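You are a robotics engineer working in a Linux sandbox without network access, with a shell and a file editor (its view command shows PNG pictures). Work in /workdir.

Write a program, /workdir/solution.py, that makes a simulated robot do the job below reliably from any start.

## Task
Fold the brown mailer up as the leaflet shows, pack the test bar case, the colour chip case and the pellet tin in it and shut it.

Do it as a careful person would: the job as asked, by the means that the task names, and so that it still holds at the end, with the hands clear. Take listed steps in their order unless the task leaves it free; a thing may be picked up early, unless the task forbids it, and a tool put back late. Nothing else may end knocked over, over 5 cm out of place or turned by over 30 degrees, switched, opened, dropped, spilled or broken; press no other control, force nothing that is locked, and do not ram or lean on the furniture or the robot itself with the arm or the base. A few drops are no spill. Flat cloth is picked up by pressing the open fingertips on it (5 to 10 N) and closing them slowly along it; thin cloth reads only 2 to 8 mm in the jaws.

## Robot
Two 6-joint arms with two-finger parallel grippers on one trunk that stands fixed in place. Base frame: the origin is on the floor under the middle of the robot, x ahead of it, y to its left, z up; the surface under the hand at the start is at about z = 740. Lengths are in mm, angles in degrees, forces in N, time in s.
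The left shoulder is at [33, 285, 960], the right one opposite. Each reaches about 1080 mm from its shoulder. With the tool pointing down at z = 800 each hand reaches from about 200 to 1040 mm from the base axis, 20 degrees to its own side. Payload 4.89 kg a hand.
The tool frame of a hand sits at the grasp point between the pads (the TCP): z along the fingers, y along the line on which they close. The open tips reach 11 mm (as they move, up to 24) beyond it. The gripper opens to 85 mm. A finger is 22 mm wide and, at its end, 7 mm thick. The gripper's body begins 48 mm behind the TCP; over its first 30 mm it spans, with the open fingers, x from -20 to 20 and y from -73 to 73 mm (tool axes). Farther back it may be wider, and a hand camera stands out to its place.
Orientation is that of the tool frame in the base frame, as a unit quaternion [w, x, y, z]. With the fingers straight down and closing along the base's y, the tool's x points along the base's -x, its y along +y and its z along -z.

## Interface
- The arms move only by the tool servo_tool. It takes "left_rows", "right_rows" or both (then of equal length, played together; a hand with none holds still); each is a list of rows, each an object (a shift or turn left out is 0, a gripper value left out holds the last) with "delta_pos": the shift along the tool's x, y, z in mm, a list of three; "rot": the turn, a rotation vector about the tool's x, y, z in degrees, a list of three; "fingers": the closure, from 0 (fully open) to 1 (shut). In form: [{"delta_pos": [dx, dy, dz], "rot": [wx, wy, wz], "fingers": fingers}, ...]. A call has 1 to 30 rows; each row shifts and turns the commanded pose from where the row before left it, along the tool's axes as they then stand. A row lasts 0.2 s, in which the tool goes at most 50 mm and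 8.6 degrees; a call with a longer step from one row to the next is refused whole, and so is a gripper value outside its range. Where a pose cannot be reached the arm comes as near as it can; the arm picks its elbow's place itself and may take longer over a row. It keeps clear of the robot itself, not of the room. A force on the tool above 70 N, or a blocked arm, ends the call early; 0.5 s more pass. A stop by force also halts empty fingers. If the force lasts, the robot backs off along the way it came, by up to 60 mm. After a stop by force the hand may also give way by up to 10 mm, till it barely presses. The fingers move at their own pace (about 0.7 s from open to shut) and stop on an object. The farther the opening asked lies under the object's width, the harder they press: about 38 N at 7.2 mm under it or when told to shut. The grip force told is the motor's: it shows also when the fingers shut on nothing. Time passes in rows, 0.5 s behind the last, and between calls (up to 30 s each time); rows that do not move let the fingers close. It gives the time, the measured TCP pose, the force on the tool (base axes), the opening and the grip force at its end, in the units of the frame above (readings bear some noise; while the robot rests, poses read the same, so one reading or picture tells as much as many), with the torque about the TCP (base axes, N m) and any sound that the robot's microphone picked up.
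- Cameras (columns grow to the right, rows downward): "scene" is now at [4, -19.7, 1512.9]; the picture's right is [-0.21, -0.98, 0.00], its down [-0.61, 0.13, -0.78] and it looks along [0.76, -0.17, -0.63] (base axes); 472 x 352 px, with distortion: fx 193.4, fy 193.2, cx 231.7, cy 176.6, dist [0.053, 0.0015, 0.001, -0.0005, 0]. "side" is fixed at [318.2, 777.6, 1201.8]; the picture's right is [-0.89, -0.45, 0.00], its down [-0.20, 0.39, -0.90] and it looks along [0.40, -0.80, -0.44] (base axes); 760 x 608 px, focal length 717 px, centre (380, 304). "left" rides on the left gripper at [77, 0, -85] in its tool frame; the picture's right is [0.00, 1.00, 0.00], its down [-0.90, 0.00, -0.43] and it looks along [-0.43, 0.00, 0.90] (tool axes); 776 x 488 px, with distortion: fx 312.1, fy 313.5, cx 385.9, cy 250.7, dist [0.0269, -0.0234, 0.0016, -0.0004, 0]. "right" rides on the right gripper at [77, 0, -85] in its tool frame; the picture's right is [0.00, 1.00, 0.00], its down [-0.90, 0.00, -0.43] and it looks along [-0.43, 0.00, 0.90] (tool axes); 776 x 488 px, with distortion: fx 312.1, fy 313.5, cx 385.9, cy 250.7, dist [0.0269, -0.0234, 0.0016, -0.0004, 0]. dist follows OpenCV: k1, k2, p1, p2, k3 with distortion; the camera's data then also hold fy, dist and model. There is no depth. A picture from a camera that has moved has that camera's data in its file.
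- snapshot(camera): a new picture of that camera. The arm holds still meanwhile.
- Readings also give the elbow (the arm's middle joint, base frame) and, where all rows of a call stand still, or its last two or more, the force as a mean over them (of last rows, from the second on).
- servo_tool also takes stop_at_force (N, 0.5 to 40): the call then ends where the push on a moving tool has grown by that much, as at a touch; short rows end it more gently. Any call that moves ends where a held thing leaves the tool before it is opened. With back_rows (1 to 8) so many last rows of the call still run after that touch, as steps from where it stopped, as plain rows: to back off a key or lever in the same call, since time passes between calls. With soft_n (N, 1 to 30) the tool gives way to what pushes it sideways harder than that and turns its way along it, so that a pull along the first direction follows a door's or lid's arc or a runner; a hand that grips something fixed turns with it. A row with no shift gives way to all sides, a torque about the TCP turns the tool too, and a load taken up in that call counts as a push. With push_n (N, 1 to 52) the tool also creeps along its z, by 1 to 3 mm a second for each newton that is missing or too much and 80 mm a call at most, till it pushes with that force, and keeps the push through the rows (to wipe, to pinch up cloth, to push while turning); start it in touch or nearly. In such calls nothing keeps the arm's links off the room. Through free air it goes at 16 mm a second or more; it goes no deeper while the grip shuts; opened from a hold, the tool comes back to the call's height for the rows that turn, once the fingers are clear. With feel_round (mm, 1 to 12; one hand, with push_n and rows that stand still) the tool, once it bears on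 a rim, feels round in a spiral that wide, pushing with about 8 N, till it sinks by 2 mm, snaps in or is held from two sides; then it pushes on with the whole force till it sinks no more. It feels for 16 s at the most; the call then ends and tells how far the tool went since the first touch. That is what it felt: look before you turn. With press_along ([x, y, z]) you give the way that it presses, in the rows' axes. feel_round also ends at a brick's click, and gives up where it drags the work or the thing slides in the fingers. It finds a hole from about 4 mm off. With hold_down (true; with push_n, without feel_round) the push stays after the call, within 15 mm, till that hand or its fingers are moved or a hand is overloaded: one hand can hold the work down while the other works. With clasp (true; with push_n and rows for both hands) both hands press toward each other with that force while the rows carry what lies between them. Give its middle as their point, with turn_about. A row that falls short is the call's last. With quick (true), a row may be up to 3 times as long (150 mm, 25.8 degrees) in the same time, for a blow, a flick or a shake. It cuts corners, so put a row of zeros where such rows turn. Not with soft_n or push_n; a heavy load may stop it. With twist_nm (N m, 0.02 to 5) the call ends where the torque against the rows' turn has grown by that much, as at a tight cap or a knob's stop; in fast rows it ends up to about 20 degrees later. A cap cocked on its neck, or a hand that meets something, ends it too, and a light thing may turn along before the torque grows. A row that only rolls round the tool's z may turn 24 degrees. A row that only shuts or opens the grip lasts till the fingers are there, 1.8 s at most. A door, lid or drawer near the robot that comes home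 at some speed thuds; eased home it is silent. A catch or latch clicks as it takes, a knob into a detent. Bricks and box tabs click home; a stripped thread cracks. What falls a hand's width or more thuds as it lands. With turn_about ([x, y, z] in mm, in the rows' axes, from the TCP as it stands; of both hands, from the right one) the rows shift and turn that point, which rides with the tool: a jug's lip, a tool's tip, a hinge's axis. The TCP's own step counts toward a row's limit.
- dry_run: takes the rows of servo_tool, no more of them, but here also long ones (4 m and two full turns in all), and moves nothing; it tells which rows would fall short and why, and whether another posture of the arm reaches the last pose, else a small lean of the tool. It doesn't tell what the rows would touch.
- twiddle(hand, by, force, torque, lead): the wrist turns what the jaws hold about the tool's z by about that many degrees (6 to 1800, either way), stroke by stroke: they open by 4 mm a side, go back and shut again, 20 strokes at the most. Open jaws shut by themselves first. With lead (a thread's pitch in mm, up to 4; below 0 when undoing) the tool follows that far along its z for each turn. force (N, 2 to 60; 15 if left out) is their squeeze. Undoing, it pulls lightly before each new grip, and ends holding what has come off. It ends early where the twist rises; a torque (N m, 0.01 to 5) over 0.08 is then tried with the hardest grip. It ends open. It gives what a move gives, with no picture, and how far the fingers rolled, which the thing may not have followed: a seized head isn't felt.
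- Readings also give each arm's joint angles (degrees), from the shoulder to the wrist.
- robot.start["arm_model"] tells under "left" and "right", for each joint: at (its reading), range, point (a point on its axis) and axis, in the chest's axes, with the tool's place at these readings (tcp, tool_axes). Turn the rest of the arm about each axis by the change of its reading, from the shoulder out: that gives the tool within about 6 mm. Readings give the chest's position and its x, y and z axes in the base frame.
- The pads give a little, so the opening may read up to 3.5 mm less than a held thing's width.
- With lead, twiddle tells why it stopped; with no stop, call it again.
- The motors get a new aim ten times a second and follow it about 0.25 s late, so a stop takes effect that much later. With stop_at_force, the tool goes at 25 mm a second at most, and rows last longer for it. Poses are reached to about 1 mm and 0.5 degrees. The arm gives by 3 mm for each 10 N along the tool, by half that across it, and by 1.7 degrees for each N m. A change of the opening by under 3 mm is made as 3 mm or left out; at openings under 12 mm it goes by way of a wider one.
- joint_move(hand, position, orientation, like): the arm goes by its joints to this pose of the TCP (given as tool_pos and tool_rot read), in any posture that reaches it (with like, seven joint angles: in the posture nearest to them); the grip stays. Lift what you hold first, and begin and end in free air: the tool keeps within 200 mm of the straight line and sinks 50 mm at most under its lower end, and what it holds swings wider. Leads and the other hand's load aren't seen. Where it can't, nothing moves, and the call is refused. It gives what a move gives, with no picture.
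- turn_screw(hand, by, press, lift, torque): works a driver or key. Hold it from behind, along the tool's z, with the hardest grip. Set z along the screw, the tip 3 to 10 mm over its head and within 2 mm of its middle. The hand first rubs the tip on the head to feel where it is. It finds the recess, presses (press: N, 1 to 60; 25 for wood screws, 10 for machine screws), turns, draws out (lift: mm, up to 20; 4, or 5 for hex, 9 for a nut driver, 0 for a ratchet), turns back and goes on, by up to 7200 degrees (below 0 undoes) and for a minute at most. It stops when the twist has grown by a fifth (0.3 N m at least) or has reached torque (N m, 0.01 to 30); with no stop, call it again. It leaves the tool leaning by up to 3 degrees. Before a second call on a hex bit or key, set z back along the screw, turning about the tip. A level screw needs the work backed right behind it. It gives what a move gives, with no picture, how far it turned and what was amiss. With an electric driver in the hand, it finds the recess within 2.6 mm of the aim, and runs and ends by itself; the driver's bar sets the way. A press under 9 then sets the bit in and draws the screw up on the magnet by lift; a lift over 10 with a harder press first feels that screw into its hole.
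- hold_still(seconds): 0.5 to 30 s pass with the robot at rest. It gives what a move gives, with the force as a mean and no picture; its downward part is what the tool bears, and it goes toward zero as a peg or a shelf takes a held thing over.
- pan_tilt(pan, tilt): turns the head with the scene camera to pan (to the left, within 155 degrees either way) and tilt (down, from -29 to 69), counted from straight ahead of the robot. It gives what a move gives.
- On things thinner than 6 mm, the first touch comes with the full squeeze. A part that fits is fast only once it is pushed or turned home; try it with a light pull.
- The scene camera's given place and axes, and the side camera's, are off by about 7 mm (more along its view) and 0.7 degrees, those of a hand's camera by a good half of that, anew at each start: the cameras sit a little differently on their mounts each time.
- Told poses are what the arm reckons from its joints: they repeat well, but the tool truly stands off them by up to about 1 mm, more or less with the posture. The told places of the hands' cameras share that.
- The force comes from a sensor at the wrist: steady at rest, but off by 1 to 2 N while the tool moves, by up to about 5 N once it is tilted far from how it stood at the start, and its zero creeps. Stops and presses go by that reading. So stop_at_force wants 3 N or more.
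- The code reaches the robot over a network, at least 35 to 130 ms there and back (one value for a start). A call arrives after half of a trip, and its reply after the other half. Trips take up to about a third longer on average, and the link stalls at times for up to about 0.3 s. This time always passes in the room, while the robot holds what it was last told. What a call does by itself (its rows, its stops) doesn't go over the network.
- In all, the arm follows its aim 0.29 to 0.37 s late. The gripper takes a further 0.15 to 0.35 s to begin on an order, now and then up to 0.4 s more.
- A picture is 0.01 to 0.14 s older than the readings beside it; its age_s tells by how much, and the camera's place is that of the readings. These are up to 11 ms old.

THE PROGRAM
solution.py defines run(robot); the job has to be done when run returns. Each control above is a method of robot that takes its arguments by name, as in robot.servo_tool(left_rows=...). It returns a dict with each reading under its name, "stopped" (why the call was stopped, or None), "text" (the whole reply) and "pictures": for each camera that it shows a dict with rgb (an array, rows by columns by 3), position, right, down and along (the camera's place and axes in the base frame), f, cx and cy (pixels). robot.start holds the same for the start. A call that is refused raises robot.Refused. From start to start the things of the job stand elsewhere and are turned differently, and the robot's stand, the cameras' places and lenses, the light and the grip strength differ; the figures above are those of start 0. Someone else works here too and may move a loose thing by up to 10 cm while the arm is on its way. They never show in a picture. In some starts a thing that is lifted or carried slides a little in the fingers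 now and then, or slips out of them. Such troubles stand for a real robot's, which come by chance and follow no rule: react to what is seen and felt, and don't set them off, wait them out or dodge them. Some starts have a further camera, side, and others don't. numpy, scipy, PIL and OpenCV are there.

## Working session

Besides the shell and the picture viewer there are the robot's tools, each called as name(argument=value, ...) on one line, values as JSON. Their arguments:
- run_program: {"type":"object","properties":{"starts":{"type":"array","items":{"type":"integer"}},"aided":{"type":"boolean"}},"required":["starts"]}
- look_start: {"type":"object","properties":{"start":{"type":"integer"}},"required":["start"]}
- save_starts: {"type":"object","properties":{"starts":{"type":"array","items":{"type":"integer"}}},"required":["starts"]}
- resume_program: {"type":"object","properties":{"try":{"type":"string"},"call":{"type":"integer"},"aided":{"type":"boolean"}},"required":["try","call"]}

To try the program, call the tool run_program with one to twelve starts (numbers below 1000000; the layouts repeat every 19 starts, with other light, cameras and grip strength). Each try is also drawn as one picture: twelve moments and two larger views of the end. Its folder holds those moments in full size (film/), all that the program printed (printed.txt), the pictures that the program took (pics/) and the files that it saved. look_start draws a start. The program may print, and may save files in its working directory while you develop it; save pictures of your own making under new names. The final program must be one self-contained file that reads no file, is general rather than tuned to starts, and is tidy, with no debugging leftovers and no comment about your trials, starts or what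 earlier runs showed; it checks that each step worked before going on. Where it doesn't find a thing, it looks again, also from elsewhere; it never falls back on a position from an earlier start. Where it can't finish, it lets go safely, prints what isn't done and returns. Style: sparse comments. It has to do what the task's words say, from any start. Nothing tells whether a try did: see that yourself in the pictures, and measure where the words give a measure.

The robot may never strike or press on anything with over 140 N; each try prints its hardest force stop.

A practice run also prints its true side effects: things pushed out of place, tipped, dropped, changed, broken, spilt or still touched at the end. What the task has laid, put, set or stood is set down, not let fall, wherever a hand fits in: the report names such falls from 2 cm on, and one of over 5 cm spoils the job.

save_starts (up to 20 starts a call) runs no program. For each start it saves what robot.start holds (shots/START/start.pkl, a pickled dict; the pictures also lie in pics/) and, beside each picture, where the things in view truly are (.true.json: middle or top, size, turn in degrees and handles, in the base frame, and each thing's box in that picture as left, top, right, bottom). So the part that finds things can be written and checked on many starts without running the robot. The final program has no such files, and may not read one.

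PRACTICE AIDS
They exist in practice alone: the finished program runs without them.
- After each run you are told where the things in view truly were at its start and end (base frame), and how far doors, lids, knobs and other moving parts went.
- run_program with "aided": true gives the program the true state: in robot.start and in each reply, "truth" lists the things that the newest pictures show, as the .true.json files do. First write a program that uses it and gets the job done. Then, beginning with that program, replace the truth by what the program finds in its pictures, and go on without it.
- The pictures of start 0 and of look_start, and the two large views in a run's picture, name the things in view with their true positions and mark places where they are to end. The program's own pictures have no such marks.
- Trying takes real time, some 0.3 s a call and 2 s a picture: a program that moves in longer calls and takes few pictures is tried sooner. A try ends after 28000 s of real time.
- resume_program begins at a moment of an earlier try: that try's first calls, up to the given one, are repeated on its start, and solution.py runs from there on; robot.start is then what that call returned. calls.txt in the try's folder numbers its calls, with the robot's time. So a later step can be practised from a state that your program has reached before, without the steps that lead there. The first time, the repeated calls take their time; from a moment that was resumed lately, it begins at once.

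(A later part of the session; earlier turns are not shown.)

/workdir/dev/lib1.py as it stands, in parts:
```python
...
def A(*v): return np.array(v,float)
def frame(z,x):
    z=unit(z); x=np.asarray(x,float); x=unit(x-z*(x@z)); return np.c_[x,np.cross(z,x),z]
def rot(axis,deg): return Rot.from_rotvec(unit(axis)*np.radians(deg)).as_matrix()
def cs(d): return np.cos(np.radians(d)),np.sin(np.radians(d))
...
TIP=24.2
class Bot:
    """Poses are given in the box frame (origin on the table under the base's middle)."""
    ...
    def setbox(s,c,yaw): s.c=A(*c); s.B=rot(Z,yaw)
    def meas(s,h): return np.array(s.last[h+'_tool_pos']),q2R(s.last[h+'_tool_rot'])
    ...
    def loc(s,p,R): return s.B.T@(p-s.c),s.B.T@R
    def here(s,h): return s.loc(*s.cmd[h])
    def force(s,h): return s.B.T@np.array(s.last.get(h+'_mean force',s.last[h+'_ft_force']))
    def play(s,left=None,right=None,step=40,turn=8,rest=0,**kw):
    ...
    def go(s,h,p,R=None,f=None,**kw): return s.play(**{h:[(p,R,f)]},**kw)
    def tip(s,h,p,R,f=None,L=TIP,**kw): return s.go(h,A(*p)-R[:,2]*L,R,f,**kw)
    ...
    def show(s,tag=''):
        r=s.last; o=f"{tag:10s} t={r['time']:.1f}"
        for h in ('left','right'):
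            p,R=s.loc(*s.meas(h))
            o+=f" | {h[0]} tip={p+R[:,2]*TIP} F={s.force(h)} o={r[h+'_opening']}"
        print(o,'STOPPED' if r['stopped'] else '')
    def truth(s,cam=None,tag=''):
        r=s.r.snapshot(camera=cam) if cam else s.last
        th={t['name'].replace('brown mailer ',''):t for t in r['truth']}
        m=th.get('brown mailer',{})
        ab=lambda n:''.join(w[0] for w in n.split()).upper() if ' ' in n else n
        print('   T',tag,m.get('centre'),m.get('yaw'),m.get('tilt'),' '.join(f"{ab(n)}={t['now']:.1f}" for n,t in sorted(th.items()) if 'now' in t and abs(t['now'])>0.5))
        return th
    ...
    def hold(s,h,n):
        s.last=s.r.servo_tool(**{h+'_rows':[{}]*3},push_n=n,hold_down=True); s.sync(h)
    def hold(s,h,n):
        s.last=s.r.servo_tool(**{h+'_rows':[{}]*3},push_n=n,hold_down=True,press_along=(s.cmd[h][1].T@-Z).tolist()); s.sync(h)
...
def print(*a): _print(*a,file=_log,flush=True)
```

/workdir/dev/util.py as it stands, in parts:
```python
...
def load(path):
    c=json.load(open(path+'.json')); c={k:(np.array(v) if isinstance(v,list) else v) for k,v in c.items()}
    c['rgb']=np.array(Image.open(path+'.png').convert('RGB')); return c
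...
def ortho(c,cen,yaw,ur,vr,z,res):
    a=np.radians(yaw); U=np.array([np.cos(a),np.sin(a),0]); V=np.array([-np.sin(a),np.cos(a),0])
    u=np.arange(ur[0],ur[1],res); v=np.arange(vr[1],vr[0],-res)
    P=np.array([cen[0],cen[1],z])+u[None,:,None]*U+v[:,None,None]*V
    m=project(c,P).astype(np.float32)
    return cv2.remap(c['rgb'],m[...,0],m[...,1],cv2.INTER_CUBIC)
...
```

```bash
cd /workdir; ./L
```

```text
/workdir/runs/011_start0
above      t=3.6 | l tip=[-44.8  25.   60.1] F=[-0.6 -0.8 -1.3] o=42.5 | r tip=[ 39.7 -82.7  51.8] F=[-0.1 -0.1  0.5] o=85.1 
touch      t=6.7 | l tip=[-44.8  25.1   6.5] F=[-0.6 -0.6  0. ] o=42.5 | r tip=[ 39.8 -83.   51.9] F=[-0.7 -0.3  0.1] o=85.1 STOPPED
press      t=8.1 | l tip=[-44.4  26.    5.5] F=[-3.1 -3.6 17.6] o=44.0 | r tip=[ 39.7 -83.3  52.5] F=[-0.8 -0.1  0.2] o=85.1 
table      t=12.1 | l tip=[-44.4  26.1   5.5] F=[-3.1 -4.  30.1] o=44.4 | r tip=[ 40.2 -83.4  -8.3] F=[-0.9 -0.1  0.1] o=85.1 STOPPED
0.11944289346319437
edge edge [  40.4 -117.8    0. ] F [ 1.  -9.3  3.6]
   T  [684.0, -95.0, 741.0] -74.0 0 
lifted edge [  40.7 -116.9    7.1] F [ 1.6 -7.6 -1.3]
   T  [684.0, -95.0, 741.0] -74.0 0 FW=6.5
released edge [  39.7 -120.5    2.9] F [-0.6  0.5  0.2]
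   T  [684.0, -95.0, 741.0] -74.0 0 FW=1.3
down edge [  39.6 -120.6    0.1] F [0.  0.7 1.4]
   T  [684.0, -95.0, 741.0] -74.0 0 FW=1.3
edge edge [  39.8 -117.4   -0.1] F [-0.1 -6.8  2.7]
   T  [684.0, -95.0, 741.0] -74.0 0 FW=1.2
rolled edge [  39.6 -116.2    7.5] F [-1.  -6.6 -0.3]
   T  [685.0, -95.0, 741.0] -74.0 0 FW=4.1
tilted edge [  40.1 -114.3    9.6] F [-1.1 -3.7 -0.5]
   T  [685.0, -95.0, 741.0] -74.0 0 FW=4.5
deep 8 edge [  40.6 -113.1    9.8] F [ 0.2 -9.9 -0.8]
   T  [686.0, -95.0, 741.0] -73.0 0 FW=4.5
deep 13 edge [  42.  -108.2   10.2] F [  4.  -13.5  -0.7]
   T  [690.0, -93.0, 741.0] -72.0 0 FW=4.5 ROW=0.6
deep 18 edge [  42.4 -104.2    9.4] F [  6.4 -16.2  -0.7]
   T  [693.0, -92.0, 741.0] -72.0 0 FW=3.8 ROW=0.6
   T  [693.0, -92.0, 741.0] -72.0 0 FW=3.8 ROW=0.6
out edge [  39.9 -126.7    9.7] F [-1.5 -1.6 -0.6]
   T  [693.0, -92.0, 741.0] -72.0 0 FW=0.9 ROW=0.6
edge edge [  39.6 -114.9   -0.1] F [-0.4 -1.7  2.4]
   T  [693.0, -92.0, 741.0] -72.0 0 FW=0.9 ROW=0.6
rolled edge [  39.4 -113.7    8.2] F [-1.1 -0.9  0.7]
   T  [693.0, -92.0, 741.0] -72.0 0 FW=0.9 ROW=0.6
tilted edge [  40.1 -113.6   10.1] F [-1.8 -2.   0.5]
   T  [693.0, -92.0, 741.0] -72.0 0 FW=0.9 ROW=0.6
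deep 8 edge [  40.1 -108.8    9.2] F [-1.3 -2.  -0.1]
   T  [693.0, -92.0, 741.0] -72.0 0 FW=0.9 ROW=0.6
deep 13 edge [  40.3 -104.7    9. ] F [-1.6 -3.4 -0.3]
   T  [693.0, -92.0, 741.0] -72.0 0 FW=0.7 ROW=0.6
deep 18 edge [  40.9 -101.9    9.5] F [  0.2 -10.9  -0.5]
   T  [693.0, -92.0, 741.0] -71.0 0 FW=1.0 ROW=0.6
   T  [693.0, -92.0, 741.0] -71.0 0 FW=1.0 ROW=0.6
out edge [  40.4 -127.     9.4] F [-2.  -1.3 -0.2]
   T  [693.0, -92.0, 741.0] -71.0 0 FW=1.1 ROW=0.6
95.33497428894043
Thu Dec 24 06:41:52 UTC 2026
```

```bash
cd /workdir; cat > dev/e5.py <<'E'
def run(robot):
    b=Bot(robot); t0=time.time()
    b.setbox([683,-95,740],-74.6)
    RL=rot(Y,-30)@frame(-Z,-X); R0=frame(-Z,X); RR=rot(X,4)@R0
    E=A(-11,42.5,11.3); EB=A(11,42.5,11.3)
    off=RR@E
    b.play(left=[(A(-45,10,60)-RL[:,2]*TIP,RL,0.5)],right=[(A(20,-126,60)-off,RR,0)]); b.show('above')
    b.tip('left',[-45,10,14],RL); b.tip('left',[-45,10,-5],RL,step=2,stop_at_force=4); b.show('touch')
    b.hold('left',30); b.show('press')
    b.go('right',A(20,-126,7)-off); b.go('right',A(20,-126,-4)-off,step=1,stop_at_force=3); b.show('table')
    z0=(b.here('right')[0]+off)[2]; print(z0)
    def at(a,tilt,roll,yaw,deep=3.5,dz=0):
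        c,s=cs(a); R=rot(Z,yaw)@rot(Y,roll)@rot(X,tilt)@R0
        return A(20,-118.8,z0+0.6)+A(0,63*(1-c)+deep,63*s+dz)-R@E,R
    def info(tag):
        p,R=b.loc(*b.meas('right')); print(tag,'A',p+R@E,'B',p+R@EB,'F',b.force('right')); b.truth()
    b.play(right=[at(0,4,0,-12,-7,8),at(0,4,0,-12,-5)],rest=1); b.play(right=[at(0,4,0,-12)],step=2,rest=2); info('edge')
    b.play(right=[at(a,4,2*a,-12) for a in (2,4,6,8)],rest=2); info('lifted')
    b.play(right=[at(8,t,16,-12) for t in (8,12,16,20)],rest=2); info('tilt')
    b.play(right=[at(8,20,16,y,3.5-max(0,y)*0.2) for y in (-6,0,6,12,18)],rest=2); info('yawed')
    b.play(right=[at(8,t,16,18,0,(t-20)*0.1) for t in (25,30,35,40,45)],rest=2); info('tilted')
    for d in (4,8,13):
        b.play(right=[at(8,45,16,18,d,2.5)],step=2,rest=2); info(f'deep {d}')
    b.truth('side')
    print(time.time()-t0)
E
cat dev/lib1.py dev/e5.py > solution.py
```

```text
(no output)
```

run_program(starts=[0], aided=true)

```text
start 0: the program ran to its end; ended at 30 s after 16 calls; force stops 0; side effects: parcel is still touched; parcel front is still touched; picture: runs/012_start0/film.png
truly, at the start (base frame, mm): brown mailer middle [683.0, -95.0, 741.0], turned -75.0 degrees; test bar case middle [701.0, 358.0, 749.0], turned 173.0 degrees; brown mailer inside top [687.0, -94.0, 743.0], turned -75.0 degrees; colour chip case middle [714.0, 210.0, 748.0], turned 110.0 degrees; pellet tin middle [647.0, -422.0, 749.0], turned -138.0 degrees; brown mailer right front ear middle [631.0, -234.0, 741.0], turned to -0.0 degrees (shut 90.0, open 0.0); brown mailer right inner wall middle [736.0, -287.0, 741.0], turned to 0.0 degrees (shut 90.0, open 0.0); brown mailer right wall top middle [727.0, -254.0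, 741.0], turned to 0.0 degrees (shut 90.0, open 0.0); brown mailer right outer wall middle [718.0, -221.0, 741.0], turned to -0.0 degrees (shut 90.0, open 0.0); brown mailer front wall middle [598.0, -119.0, 741.0], turned to 0.0 degrees (shut 90.0, open 0.0); brown mailer left inner wall middle [630.0, 97.0, 741.0], turned to 0.0 degrees (shut 90.0, open 0.0); brown mailer right back ear middle [798.0, -188.0, 741.0], turned to 0.0 degrees (shut 90.0, open 0.0); brown mailer left wall top middle [639.0, 64.0, 741.0], turned to 0.0 degrees (shut 90.0, open 0.0); brown mailer left front ear middle [568.0, -3.0, 741.0], turned to -0.0 degrees (shut 90.0, open 0.0); brown mailer left outer wall middle [648.0, 30.0, 741.0], turned to -0.0 degrees (shut 90.0, open 0.0); brown mailer left back ear middle [735.0, 43.0, 741.0], turned to 0.0 degrees (shut 90.0, open 0.0)
truly, at the end (base frame, mm): brown mailer middle [684.0, -95.0, 741.0], turned -74.0 degrees; test bar case middle [701.0, 358.0, 749.0], turned 173.0 degrees; brown mailer inside top [688.0, -94.0, 743.0], turned -74.0 degrees; colour chip case middle [714.0, 210.0, 748.0], turned 110.0 degrees; pellet tin middle [647.0, -422.0, 749.0], turned -138.0 degrees; brown mailer front wall middle [600.0, -119.0, 741.0], turned to 0.0 degrees (shut 90.0, open 0.0); brown mailer left outer wall middle [649.0, 30.0, 741.0], turned to 0.0 degrees (shut 90.0, open 0.0); brown mailer right front ear middle [633.0, -234.0, 742.0], turned to 0.0 degrees (shut 90.0, open 0.0); brown mailer back wall middle [769.0, -71.0, 741.0], turned to 0.0 degrees (shut 90.0, open 0.0); brown mailer left back ear middle [735.0, 44.0, 742.0], turned to 0.0 degrees (shut 90.0, open 0.0); brown mailer left wall top middle [639.0, 64.0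, 742.0], turned to -0.0 degrees (shut 90.0, open 0.0); brown mailer left front ear middle [568.0, -3.0, 741.0], turned to 0.0 degrees (shut 90.0, open 0.0); brown mailer right outer wall middle [720.0, -220.0, 742.0], turned to 0.2 degrees (shut 90.0, open 0.0); brown mailer left inner wall middle [630.0, 96.0, 742.0], turned to -0.0 degrees (shut 90.0, open 0.0); brown mailer right wall top middle [729.0, -254.0, 742.0], turned to -0.0 degrees (shut 90.0, open 0.0); brown mailer left lid wing middle [822.0, 58.0, 741.0], turned to 0.0 degrees (shut 90.0, open 0.0)
truly, parts that move: brown mailer right front ear turns from 90 (shut) to 0 (open) degrees: -0 at the start, -0 to -0 on the way, 0 at the end; brown mailer right inner wall turns from 90 (shut) to 0 (open) degrees: 0 at the start, 0 to 0 on the way, 0 at the end; brown mailer right wall top turns from 90 (shut) to 0 (open) degrees: 0 at the start, 0 to 0 on the way, -0 at the end; brown mailer right outer wall turns from 90 (shut) to 0 (open) degrees: -0 at the start, -0 to 0.2 on the way, 0.2 at the end; brown mailer front wall turns from 90 (shut) to 0 (open) degrees: 0 at the start, 0 to 0.2 on the way, 0 at the end; brown mailer left inner wall turns from 90 (shut) to 0 (open) degrees: 0 at the start, 0 to 0 on the way, -0 at the end; brown mailer right back ear turns from 90 (shut) to 0 (open) degrees: 0 at the start, 0 to 0 on the way, 0 at the end; brown mailer left wall top turns from 90 (shut) to 0 (open) degrees: 0 at the start, 0 to 0 on the way, -0 at the end
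```

```bash
cd /workdir; ./L
```

```text
/workdir/runs/012_start0
above      t=3.7 | l tip=[-45.   10.3  59.8] F=[-1.  -0.8 -1.5] o=42.5 | r tip=[ 30.8 -82.8  49.6] F=[-0.4 -0.3  0.2] o=85.1 
touch      t=6.8 | l tip=[-44.9  10.5   6.6] F=[-0.7 -0.4 -0.9] o=42.5 | r tip=[ 30.7 -82.9  49.7] F=[-0.7 -0.4  0.6] o=85.1 STOPPED
press      t=8.1 | l tip=[-44.6  11.2   5.8] F=[-3.7 -3.3 17.4] o=44.0 | r tip=[ 30.6 -83.1  50. ] F=[-0.6 -0.2  0.4] o=85.1 
table      t=11.9 | l tip=[-44.6  11.3   5.7] F=[-3.6 -3.6 31.2] o=44.4 | r tip=[ 30.9 -83.9  -9.7] F=[-0.6  0.3  0.4] o=85.1 STOPPED
0.16287609793863744
edge A [  20.1 -117.3    0.6] B [  41.6 -121.8    0.6] F [ 0.9 -9.9  0.1]
   T  [684.0, -95.0, 741.0] -74.0 0 
lifted A [  19.6 -113.5    9.3] B [  40.3 -117.9    3.2] F [-1.  -0.9  0.3]
   T  [684.0, -95.0, 741.0] -74.0 0 
tilt A [  19.8 -114.4    9.2] B [  40.5 -118.8    3.1] F [-1.4 -0.6  0.3]
   T  [684.0, -95.0, 741.0] -74.0 0 
yawed A [  19.8 -117.7    9.8] B [  39.9 -111.2    3.8] F [-1.1 -1.3  2.1]
   T  [684.0, -95.0, 741.0] -74.0 0 
tilted A [  19.8 -117.7   12.2] B [  39.9 -111.2    6.1] F [-0.6 -1.7  1.9]
   T  [684.0, -95.0, 741.0] -74.0 0 
deep 4 A [  20.3 -113.6   12.3] B [  40.4 -107.2    6.2] F [-1.4 -3.4  2. ]
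   T  [684.0, -95.0, 741.0] -74.0 0 
deep 8 A [  19.7 -109.7   12.3] B [  39.8 -103.3    6.2] F [-1.4 -3.3  1.2]
   T  [684.0, -95.0, 741.0] -74.0 0 
deep 13 A [  19.9 -104.4   11.8] B [ 40.  -97.9   5.7] F [-2.7 -2.8  1.2]
   T  [684.0, -95.0, 741.0] -74.0 0 
   T  [684.0, -95.0, 741.0] -74.0 0 
46.06981945037842
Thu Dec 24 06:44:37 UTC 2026
```

```bash
cd /workdir; cat > dev/e5.py <<'E'
def run(robot):
    b=Bot(robot); t0=time.time()
    b.setbox([683,-95,740],-74.6)
    RL=rot(Y,-15)@rot(X,-30)@frame(-Z,Y); R0=frame(-Z,X); RR=rot(X,8)@R0
    RL=rot(X,-30)@frame(-Z,Y)
    E=A(0,42.5,11.3)
    off=RR@E
    b.play(left=[(A(15,25,60)-RL[:,2]*TIP,RL,0.1)],right=[(A(25,-126,60)-off,RR,0)]); b.show('above')
    b.tip('left',[15,25,10],RL); b.tip('left',[15,25,-15],RL,step=2,stop_at_force=4); b.show('touch')
    b.hold('left',45); b.show('press')
    b.go('right',A(25,-126,7)-off); b.go('right',A(25,-126,-4)-off,step=1,stop_at_force=3); b.show('table')
    z0=(b.here('right')[0]+off)[2]; print(z0)
    def at(a,tilt,deep,dz=0):
        c,s=cs(a); R=rot(X,tilt)@R0
        return A(25,-118.8,z0+0.2)+A(0,63*(1-c)+deep*c,63*s+dz-deep*s)-R@E,R
    def info(tag):
        p,R=b.loc(*b.meas('right')); print(tag,'E',p+R@E,'F',b.force('right'),'FL',b.force('left')); b.truth()
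    for top in (10,16,22):
        b.play(right=[at(0,8,-7,8),at(0,8,-5)],rest=1); b.play(right=[at(0,8,5.5)],step=2,rest=2); info('edge')
        b.play(right=[at(a,8,5.5,a*0.1) for a in range(2,top+1,2)],rest=2); info('lifted')
        b.play(right=[at(a,8,5.5*a/top+2*(1-a/top),a*0.1) for a in range(top-2,3,-2)]+[at(4,8,1),at(4,8,0),at(4,8,-3)],rest=2); info('released')
        robot.hold_still(seconds=3); b.truth('side' if top==22 else None)
    print(time.time()-t0)
E
cat dev/lib1.py dev/e5.py > solution.py
```

```text
(no output)
```

run_program(starts=[0], aided=true)

```text
start 0: the program ran to its end; ended at 54 s after 22 calls; force stops 0; side effects: parcel is still touched; picture: runs/013_start0/film.png
truly, at the start (base frame, mm): brown mailer middle [683.0, -95.0, 741.0], turned -75.0 degrees; test bar case middle [701.0, 358.0, 749.0], turned 173.0 degrees; brown mailer inside top [687.0, -94.0, 743.0], turned -75.0 degrees; colour chip case middle [714.0, 210.0, 748.0], turned 110.0 degrees; pellet tin middle [647.0, -422.0, 749.0], turned -138.0 degrees; brown mailer right front ear middle [631.0, -234.0, 741.0], turned to -0.0 degrees (shut 90.0, open 0.0); brown mailer right inner wall middle [736.0, -287.0, 741.0], turned to 0.0 degrees (shut 90.0, open 0.0); brown mailer right wall top middle [727.0, -254.0, 741.0], turned to 0.0 degrees (shut 90.0, open 0.0); brown mailer right outer wall middle [718.0, -221.0, 741.0], turned to -0.0 degrees (shut 90.0, open 0.0); brown mailer front wall middle [598.0, -119.0, 741.0], turned to 0.0 degrees (shut 90.0, open 0.0); brown mailer left inner wall middle [630.0, 97.0, 741.0], turned to 0.0 degrees (shut 90.0, open 0.0); brown mailer right back ear middle [798.0, -188.0, 741.0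], turned to 0.0 degrees (shut 90.0, open 0.0); brown mailer left wall top middle [639.0, 64.0, 741.0], turned to 0.0 degrees (shut 90.0, open 0.0); brown mailer left front ear middle [568.0, -3.0, 741.0], turned to -0.0 degrees (shut 90.0, open 0.0); brown mailer left outer wall middle [648.0, 30.0, 741.0], turned to -0.0 degrees (shut 90.0, open 0.0); brown mailer left back ear middle [735.0, 43.0, 741.0], turned to 0.0 degrees (shut 90.0, open 0.0)
truly, at the end (base frame, mm): brown mailer middle [685.0, -95.0, 741.0], turned -74.0 degrees; test bar case middle [701.0, 358.0, 749.0], turned 173.0 degrees; brown mailer inside top [689.0, -94.0, 743.0], turned -74.0 degrees; colour chip case middle [714.0, 210.0, 748.0], turned 110.0 degrees; pellet tin middle [647.0, -422.0, 749.0], turned -138.0 degrees; brown mailer front wall middle [601.0, -119.0, 746.0], turned to 8.4 degrees (shut 90.0, open 0.0); brown mailer back wall middle [770.0, -71.0, 741.0], turned to 0.0 degrees (shut 90.0, open 0.0); brown mailer right front ear middle [635.0, -234.0, 746.0], turned to -0.0 degrees (shut 90.0, open 0.0); brown mailer right back ear middle [802.0, -187.0, 742.0], turned to 0.0 degrees (shut 90.0, open 0.0); brown mailer right outer wall middle [721.0, -220.0, 742.0], turned to 0.0 degrees (shut 90.0, open 0.0); brown mailer left back ear middle [736.0, 44.0, 742.0], turned to 0.0 degrees (shut 90.0, open 0.0); brown mailer lid middle [853.0, -47.0, 742.0], turned to -0.0 degrees (shut 90.0, open 0.0); brown mailer left front ear middle [570.0, -4.0, 746.0], turned to -0.0 degrees (shut 90.0, open 0.0); brown mailer left outer wall middle [650.0, 30.0, 742.0], turned to 0.0 degrees (shut 90.0, open 0.0); brown mailer right wall top middle [731.0, -254.0, 742.0], turned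 to -0.0 degrees (shut 90.0, open 0.0); brown mailer right lid wing middle [884.0, -153.0, 742.0], turned to -0.0 degrees (shut 90.0, open 0.0)
truly, parts that move: brown mailer right front ear turns from 90 (shut) to 0 (open) degrees: -0 at the start, -0 to -0 on the way, -0 at the end; brown mailer right inner wall turns from 90 (shut) to 0 (open) degrees: 0 at the start, 0 to 0 on the way, 0 at the end; brown mailer right wall top turns from 90 (shut) to 0 (open) degrees: 0 at the start, 0 to 0 on the way, -0 at the end; brown mailer right outer wall turns from 90 (shut) to 0 (open) degrees: -0 at the start, -0 to -0 on the way, 0 at the end; brown mailer front wall turns from 90 (shut) to 0 (open) degrees: 0 at the start, 0 to 23.2 on the way, 8.4 at the end; brown mailer left inner wall turns from 90 (shut) to 0 (open) degrees: 0 at the start, 0 to 0 on the way, 0 at the end; brown mailer right back ear turns from 90 (shut) to 0 (open) degrees: 0 at the start, 0 to 0 on the way, 0 at the end; brown mailer left wall top turns from 90 (shut) to 0 (open) degrees: 0 at the start, 0 to 0 on the way, 0 at the end
```

```bash
cd /workdir; ./L
```

```text
/workdir/runs/013_start0
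above      t=5.0 | l tip=[10.  22.6 62.7] F=[ 0.3 -0.5  0.6] o=76.3 | r tip=[ 24.7 -82.7  52.5] F=[-1.1  0.3  0.5] o=85.1 
touch      t=8.8 | l tip=[ 9.1 23.2 -0.3] F=[-0.5 -0.3  1.4] o=76.3 | r tip=[ 24.9 -82.8  52.6] F=[-1.2 -0.1  0.3] o=85.1 STOPPED
press      t=10.1 | l tip=[ 9.9 22.7 -2.3] F=[-1.2 -5.1 21.8] o=80.1 | r tip=[ 24.6 -83.   53.1] F=[-1.  -0.1  0.4] o=85.1 
table      t=15.5 | l tip=[10.2 22.9 -2.4] F=[-2.1 -7.3 43.7] o=80.1 | r tip=[ 25.5 -82.8  -7.1] F=[-1.4 -0.   1.5] o=85.1 STOPPED
-0.2048859675825483
edge E [  25.5 -117.     0.1] F [  0.5 -12.4   1.4] FL [-1.3 -5.3 42.9]
   T  [684.0, -95.0, 741.0] -74.0 0 
lifted E [  25.4 -115.8   10.1] F [ 0.2 -9.6 -1.2] FL [-1.2 -4.4 42.7]
   T  [685.0, -95.0, 741.0] -74.0 0 FW=9.0
released E [  24.6 -121.4    4.8] F [-0.2  0.3  0. ] FL [-1.2 -4.5 42.9]
   T  [685.0, -95.0, 741.0] -74.0 0 FW=0.9
   T  [685.0, -95.0, 741.0] -74.0 0 FW=0.9
edge E [  24.6 -116.4    0.1] F [-1.8 -9.6  0. ] FL [-0.6 -4.4 42.9]
   T  [685.0, -95.0, 741.0] -74.0 0 FW=0.9
lifted E [  24.9 -113.7   16.4] F [ 0.1 -7.5 -2.3] FL [-0.9 -4.1 42.8]
   T  [685.0, -95.0, 741.0] -74.0 0 FW=15.9
released E [  24.4 -121.1    4.2] F [-0.6  0.2  0.3] FL [-0.9 -4.2 43. ]
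   T  [685.0, -95.0, 741.0] -74.0 0 FW=2.6
   T  [685.0, -95.0, 741.0] -74.0 0 FW=2.6
edge E [  25.1 -115.9    0.2] F [ 0.5 -8.  -0.4] FL [-0.9 -3.7 42.7]
   T  [685.0, -95.0, 741.0] -74.0 0 FW=2.7
lifted E [  25.  -111.3   22.3] F [ 1.3 -4.1 -3.4] FL [-0.9 -3.6 42.8]
   T  [685.0, -95.0, 741.0] -74.0 0 FW=23.2
released E [  25.3 -122.     5.1] F [-0.2  0.2 -0. ] FL [-0.8 -3.5 42.8]
   T  [685.0, -95.0, 741.0] -74.0 0 FW=8.4
   T  [685.0, -95.0, 741.0] -74.0 0 FW=8.4
73.77068090438843
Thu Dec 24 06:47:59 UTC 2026
```

```bash
cd /workdir
python3 - <<'E'
import sys; sys.path.insert(0,'dev')
from util import *
W=np.zeros((4*420,5*400,3),np.uint8)
for i in range(19):
    c=load(f'shots/{i}/pics/000_scene')
    ur=(-700,700);vr=(0,1400)
    im=ortho(c,(0,0),-90,ur,vr,741,3.5)
    for v in range(200,1400,100):
        y=int((1400-v)/3.5); im[y,::5]=(255,255,0)
        if v%200==0: cv2.putText(im,str(v),(0,y-1),0,0.35,(255,0,0))
    im[::5,200]=(255,255,0)
    cv2.putText(im,str(i),(180,395),0,0.7,(255,0,255),2)
    W[(i//5)*420:(i//5)*420+400,(i%5)*400:(i%5)*400+400]=im
Image.fromarray(W).save('tmp/a.png')
E
```

```text
(no output)
```

View /workdir/tmp/a.png

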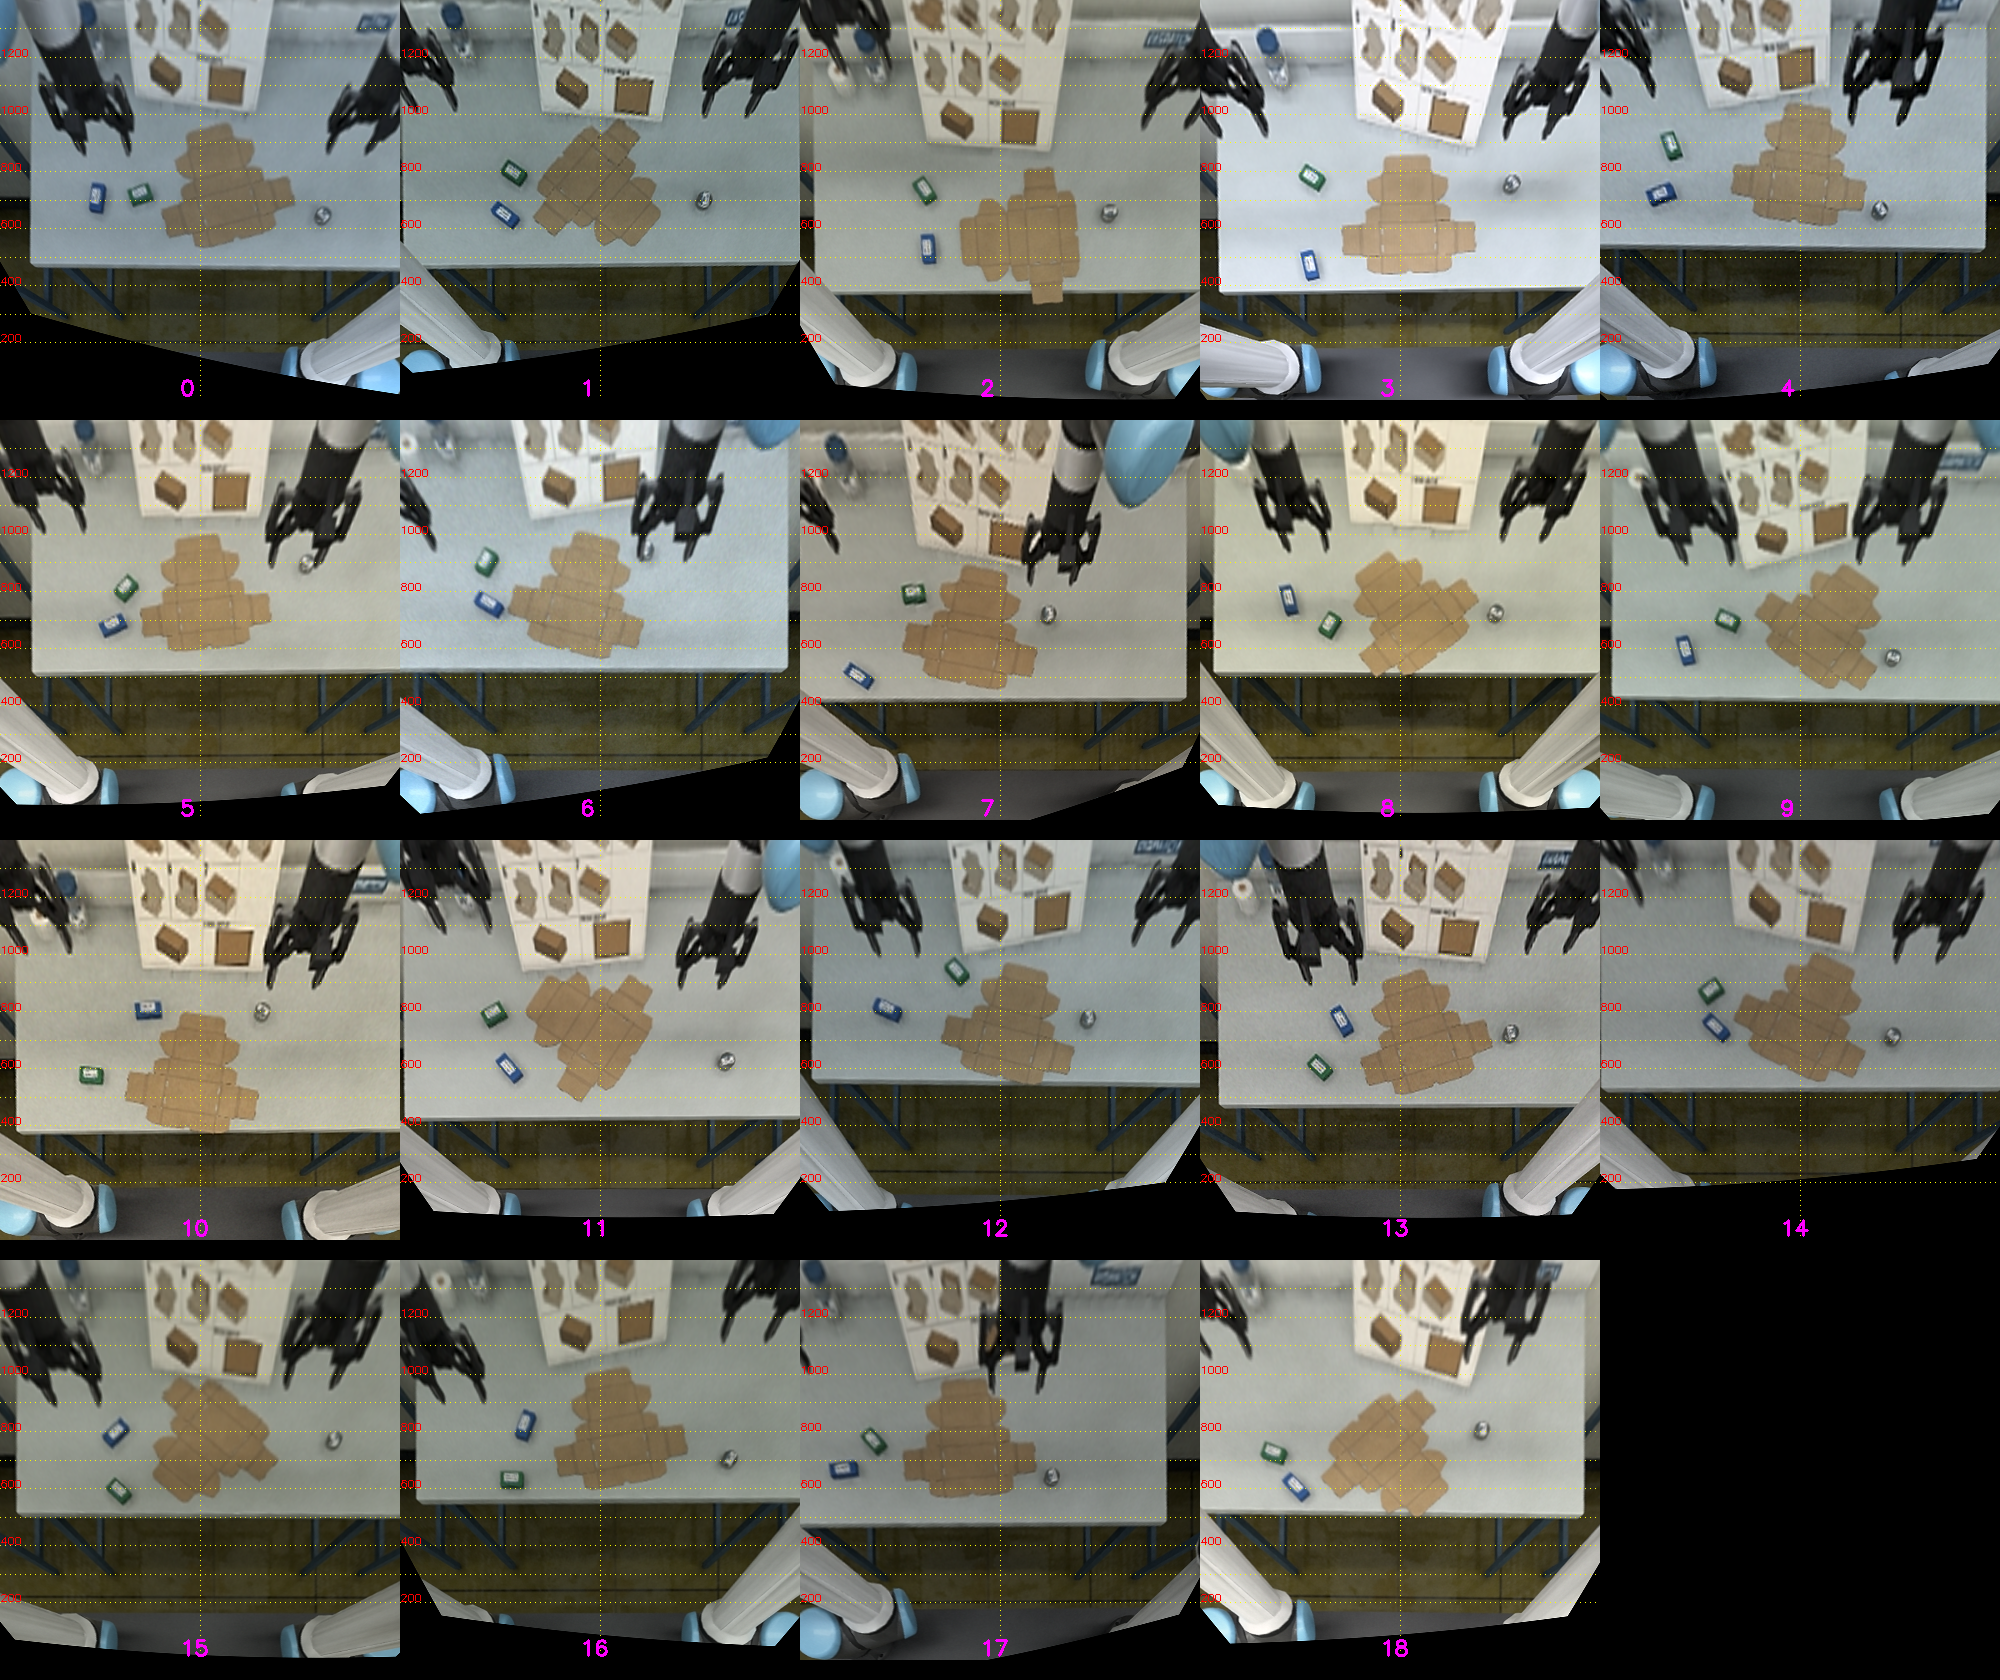

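```bash
cd /workdir
cat > dev/model.py <<'E'
import numpy as np, pickle, cv2
from scipy.spatial.transform import Rotation as Rot
from scipy.spatial import cKDTree
from PIL import Image
AM=pickle.load(open('/workdir/shots/0/start.pkl','rb'))['arm_model']
J=[0,1,3,4,5,6]
def rv(a): return Rot.from_rotvec(a).as_matrix()
class Arm:
    def __init__(s,h):
        m=AM[h]; s.at=np.array(m['at'])[J]; s.rng=np.array(m['range'])[J]
        s.pt=np.array(m['point'])[J]+[0,0,960]; s.ax=np.array(m['axis'])[J]; s.ax/=np.linalg.norm(s.ax,axis=1)[:,None]
        s.tcp=np.array(m['tcp'])+[0,0,960]; s.R0=Rot.from_matrix(np.array(m['tool_axes']).T).as_matrix()
    def fk(s,q):
        R=np.eye(3);t=np.zeros(3);P=[];Ax=[]
        for i in range(6):
            p=R@s.pt[i]+t; a=R@s.ax[i]; P.append(p);Ax.append(a)
            D=rv(a*np.radians(q[i]-s.at[i])); R=D@R; t=D@(t-p)+p
        return R@s.tcp+t,R@s.R0,np.array(P),np.array(Ax)
    def ik(s,p,R,q=None,n=60):
        q=np.array(s.at if q is None else q,float)
        for _ in range(n):
            p0,R0,P,Ax=s.fk(q)
            e=np.r_[p-p0,Rot.from_matrix(R@R0.T).as_rotvec()*200]
            if np.linalg.norm(e)<0.05: break
            Jm=np.r_[np.cross(Ax,p0-P).T,Ax.T*200]
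            d=np.degrees(np.linalg.solve(Jm.T@Jm+25*np.eye(6),Jm.T@e))
            q+=d*min(1,15/np.abs(d).max())
        return q,np.linalg.norm(e)
    def margin(s,q): return np.minimum(q-s.rng[:,0],s.rng[:,1]-q)
    def capsules(s,q):
        p,R,P,Ax=s.fk(q); z=R[:,2]
        el=P[2]; up=P[1]+Ax[1]*((el-P[1])@Ax[1])
        inn=P[3]+Ax[2]*0
        off=(P[4]-P[3]); n=off/np.linalg.norm(off)
        e2=el+n*(((P[3]-el)@n)+0)
        return [(P[3]-n*55,P[4]-n*10,45),(P[4]-(P[5]-P[4])*0.5,P[5],45),(P[5]-z*55,P[5]+z*100,42),(e2,P[3],42)]
ARMS={h:Arm(h) for h in ('left','right')}
def boxpts(c,hs,R=np.eye(3),d=3.0):
    g=[np.linspace(-h,h,max(2,int(np.ceil(2*h/d))+1)) for h in hs]
    G=np.stack(np.meshgrid(*g,indexing='ij'),-1).reshape(-1,3)
    G=G[(np.abs(np.abs(G)-hs)<1e-6).any(1)]
    return G@R.T+c
def link(a,b,hx,r,d=3.0):
    a=np.array([0,*a]);b=np.array([0,*b]);v=b-a;L=np.linalg.norm(v);v=v/L
    return boxpts((a+b)/2,np.array([hx,r,L/2+r*0.7]),np.c_[[1,0,0],np.cross(v,[1,0,0]),v],d)
def tiplen(op):
    y=op/2+7.5-13.2; return -77.2+np.sqrt(57.5**2-y*y)+44.4
_G={}
def gripper(op):
    """surface points in the tool frame and a label each: 0 pad, 1 finger, 2 body, 3 camera"""
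    op=round(op)
    if op in _G: return _G[op]
    y=op/2; L=tiplen(op); piv=(y+7.5,L-44.4); kn=(y+25.5,L-51)
    a=np.arctan2(piv[0]-13.2,piv[1]+77.2); da=np.arctan2(37,44)-a
    dr=(30.6+31.7*np.cos(-0.119+da),-83.2+31.7*np.sin(-0.119+da))
    F=[(boxpts([0,y+3.3,L-18.75],np.array([11,3.3,18.75]),d=2),0),(boxpts([0,y+9.5,L-23],np.array([7.5,3,16])),1),
       (link(piv,kn,13.5,6),1),(link((y+7,L-38),piv,13.5,6),1),(link((13.2,-77.2),piv,19.5,5.5),1),(link(kn,dr,6,5),1),(link((30.6,-83.2),dr,12,6),1)]
    F+= [(p*[1,-1,1],l) for p,l in F]
    F+=[(boxpts([0,0,-77],np.array([19.5,37,13]),d=4),2),(boxpts([0,0,-100],np.array([30,41,10]),d=5),2)]
    t=np.linspace(0,2*np.pi,48,endpoint=False)
    F+=[(np.concatenate([np.c_[39*np.cos(t),39*np.sin(t),t*0+z] for z in range(-240,-108,6)]),2)]
    Rc=np.array([[0,1,0],[-.9,0,-.43],[-.43,0,.9]]).T
    F+=[(boxpts(np.array([77,0,-85])-Rc[:,2]*12,np.array([22,22,13]),Rc,4),3),(boxpts([55,0,-118],np.array([20,15,6]),d=5),3)]
    _G[op]=(np.concatenate([p for p,l in F]),np.concatenate([np.full(len(p),l) for p,l in F])); return _G[op]
def mir(P,s): return [(s*x,y) for x,y in P]
PAN={'base':(None,None,None,[(-98.3,-56.5),(98.3,-56.5),(98.3,56.5),(-98.3,56.5)]),
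 'F':('base',(0,-56.5),(-1,0),[(-95.5,-56.5),(95.5,-56.5),(95.5,-119.5),(-95.5,-119.5)]),
 'B':('base',(0,56.5),(1,0),[(-95.5,56.5),(95.5,56.5),(95.5,119.5),(-95.5,119.5)]),
 'lid':('B',(0,119.6),(1,0),[(-87,119.6),(87,119.6),(87,229),(-87,229)]),
 'tuck':('lid',(0,229),(1,0),[(-82,229),(82,229),(82,270),(77,281),(66,285),(-66,285),(-77,281),(-82,270)])}
for s,n in ((1,'R'),(-1,'L')):
    ax=(0,-s)
    PAN[n+'FE']=('F',(95*s,0),ax,mir([(95,-60),(143,-60),(148,-65),(148,-102),(124,-116),(95,-117.5)],s))
    PAN[n+'BE']=('B',(95*s,0),ax,mir([(95,60),(143,60),(148,65),(148,102),(124,116),(95,117.5)],s))
    PAN[n+'O']=('base',(98.3*s,0),ax,mir([(98.3,-58.5),(162,-58.5),(162,58.5),(98.3,58.5)],s))
    PAN[n+'T']=(n+'O',(161.3*s,0),ax,mir([(161.3,-54.5),(168.2,-54.5),(168.2,54.5),(161.3,54.5)],s))
    PAN[n+'I']=(n+'T',(168.2*s,0),ax,mir([(168.2,-54.5),(230,-51),(230,51),(168.2,54.5)],s))
    PAN[n+'W']=('lid',(87*s,0),ax,mir([(87,121),(102,126),(118,137),(132,153),(141,170),(141,205),(87,222)],s))
def panels(ang):
    T={}
    for n,(par,pv,ax,poly) in PAN.items():
        if par is None: T[n]=(np.eye(3),np.zeros(3)); continue
        R,t=T[par]; D=rv(np.array([*ax,0.])*np.radians(ang.get(n,0))); p=np.array([*pv,1.3])
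        T[n]=(R@D,R@(p-D@p)+t)
    return T
def polydist(Q,poly):
    P=np.array(poly,float); Pn=np.roll(P,-1,0); d=Pn-P
    w=Q[:,None,:]-P[None]; t=np.clip((w*d).sum(-1)/(d*d).sum(-1),0,1)
    dist=np.linalg.norm(w-t[...,None]*d,axis=-1).min(1)
    cr=d[None,:,0]*w[...,1]-d[None,:,1]*w[...,0]
    return np.where((cr>=0).all(1)|(cr<=0).all(1),0,dist)
def clear(p,R,op,ang,lim=12):
    G,lab=gripper(op); W=G@R.T+p; out={}
    for n,(Rp,t) in panels(ang).items():
        Q=(W-t)@Rp; m=np.abs(Q[:,2]-1.3)<lim+2
        if not m.any(): continue
        d=np.hypot(polydist(Q[m,:2],PAN[n][3]),Q[m,2]-1.3)-1.3
        for l in range(4):
            k=lab[m]==l
            if k.any() and d[k].min()<lim: out[n+':'+'pfbc'[l]]=round(float(d[k].min()),1)
    for l in range(4):
        z=W[lab==l,2].min()
        if z<lim and l>0: out['table:'+'pfbc'[l]]=round(float(z),1)
    return out
def handgap(a,b):
    Pa=gripper(a[2])[0]@a[1].T+a[0]; Pb=gripper(b[2])[0]@b[1].T+b[0]
    return cKDTree(Pa).query(Pb[::3])[0].min()
def draw(ang,hands,size=420,span=520,cen=(0,30,110)):
    ims=[]
    for right,up in (((1,0,0),(0,0,1)),((0,1,0),(0,0,1)),((1,0,0),(0,1,0))):
        im=np.full((size,size,3),255,np.uint8); M=np.array([right,up],float)*[[1],[-1]]*size/span
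        px=lambda P:((P-cen)@M.T+size/2).astype(int)
        for p,R,op in hands:
            G,lab=gripper(op); q=px(G@R.T+p); k=((q>=0)&(q<size)).all(1)
            im[q[k,1],q[k,0]]=np.array([(220,0,0),(0,0,0),(130,130,130),(0,90,220)])[lab[k]]
        for n,(Rp,t) in panels(ang).items():
            P=np.c_[PAN[n][3],np.full(len(PAN[n][3]),1.3)]@Rp.T+t
            cv2.polylines(im,[px(P)],True,(190,120,20),1)
        ims.append(im)
    return np.concatenate(ims,1)
E
python3 - <<'E'
import sys; sys.path.insert(0,'dev')
from model import *
np.set_printoptions(precision=1,suppress=True)
print([round(tiplen(o),1) for o in (0,20,42,60,85)])
D=np.array([[-1,0,0],[0,1,0],[0,0,-1.]])
print(ARMS['right'].ik(np.array([682.7,-95.3,766.9]),D))
R=np.array([[0,-1,0],[-1,0,0],[0,0,-1.]]).T
ang=dict(F=90,B=90,RFE=90,RBE=90,LFE=90,LBE=90,RO=90,RT=90,RI=90)
im=draw(ang,[(np.array([0,0,27.]),R,0),(np.array([-200,0,27.]),R,85)])
print(clear(np.array([0,0,27.]),R,0,ang))
Image.fromarray(im).save('tmp/a.png')
E
```

```text
[np.float64(24.4), np.float64(24.5), np.float64(22.6), np.float64(19.3), np.float64(11.4)]
(array([ 16.5,  43.8,  87.3, 131.1,  90. ,  16.5]), np.float64(0.021590438174319222))
{'base:p': -0.0, 'base:f': 7.0, 'table:f': 9.6}
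```

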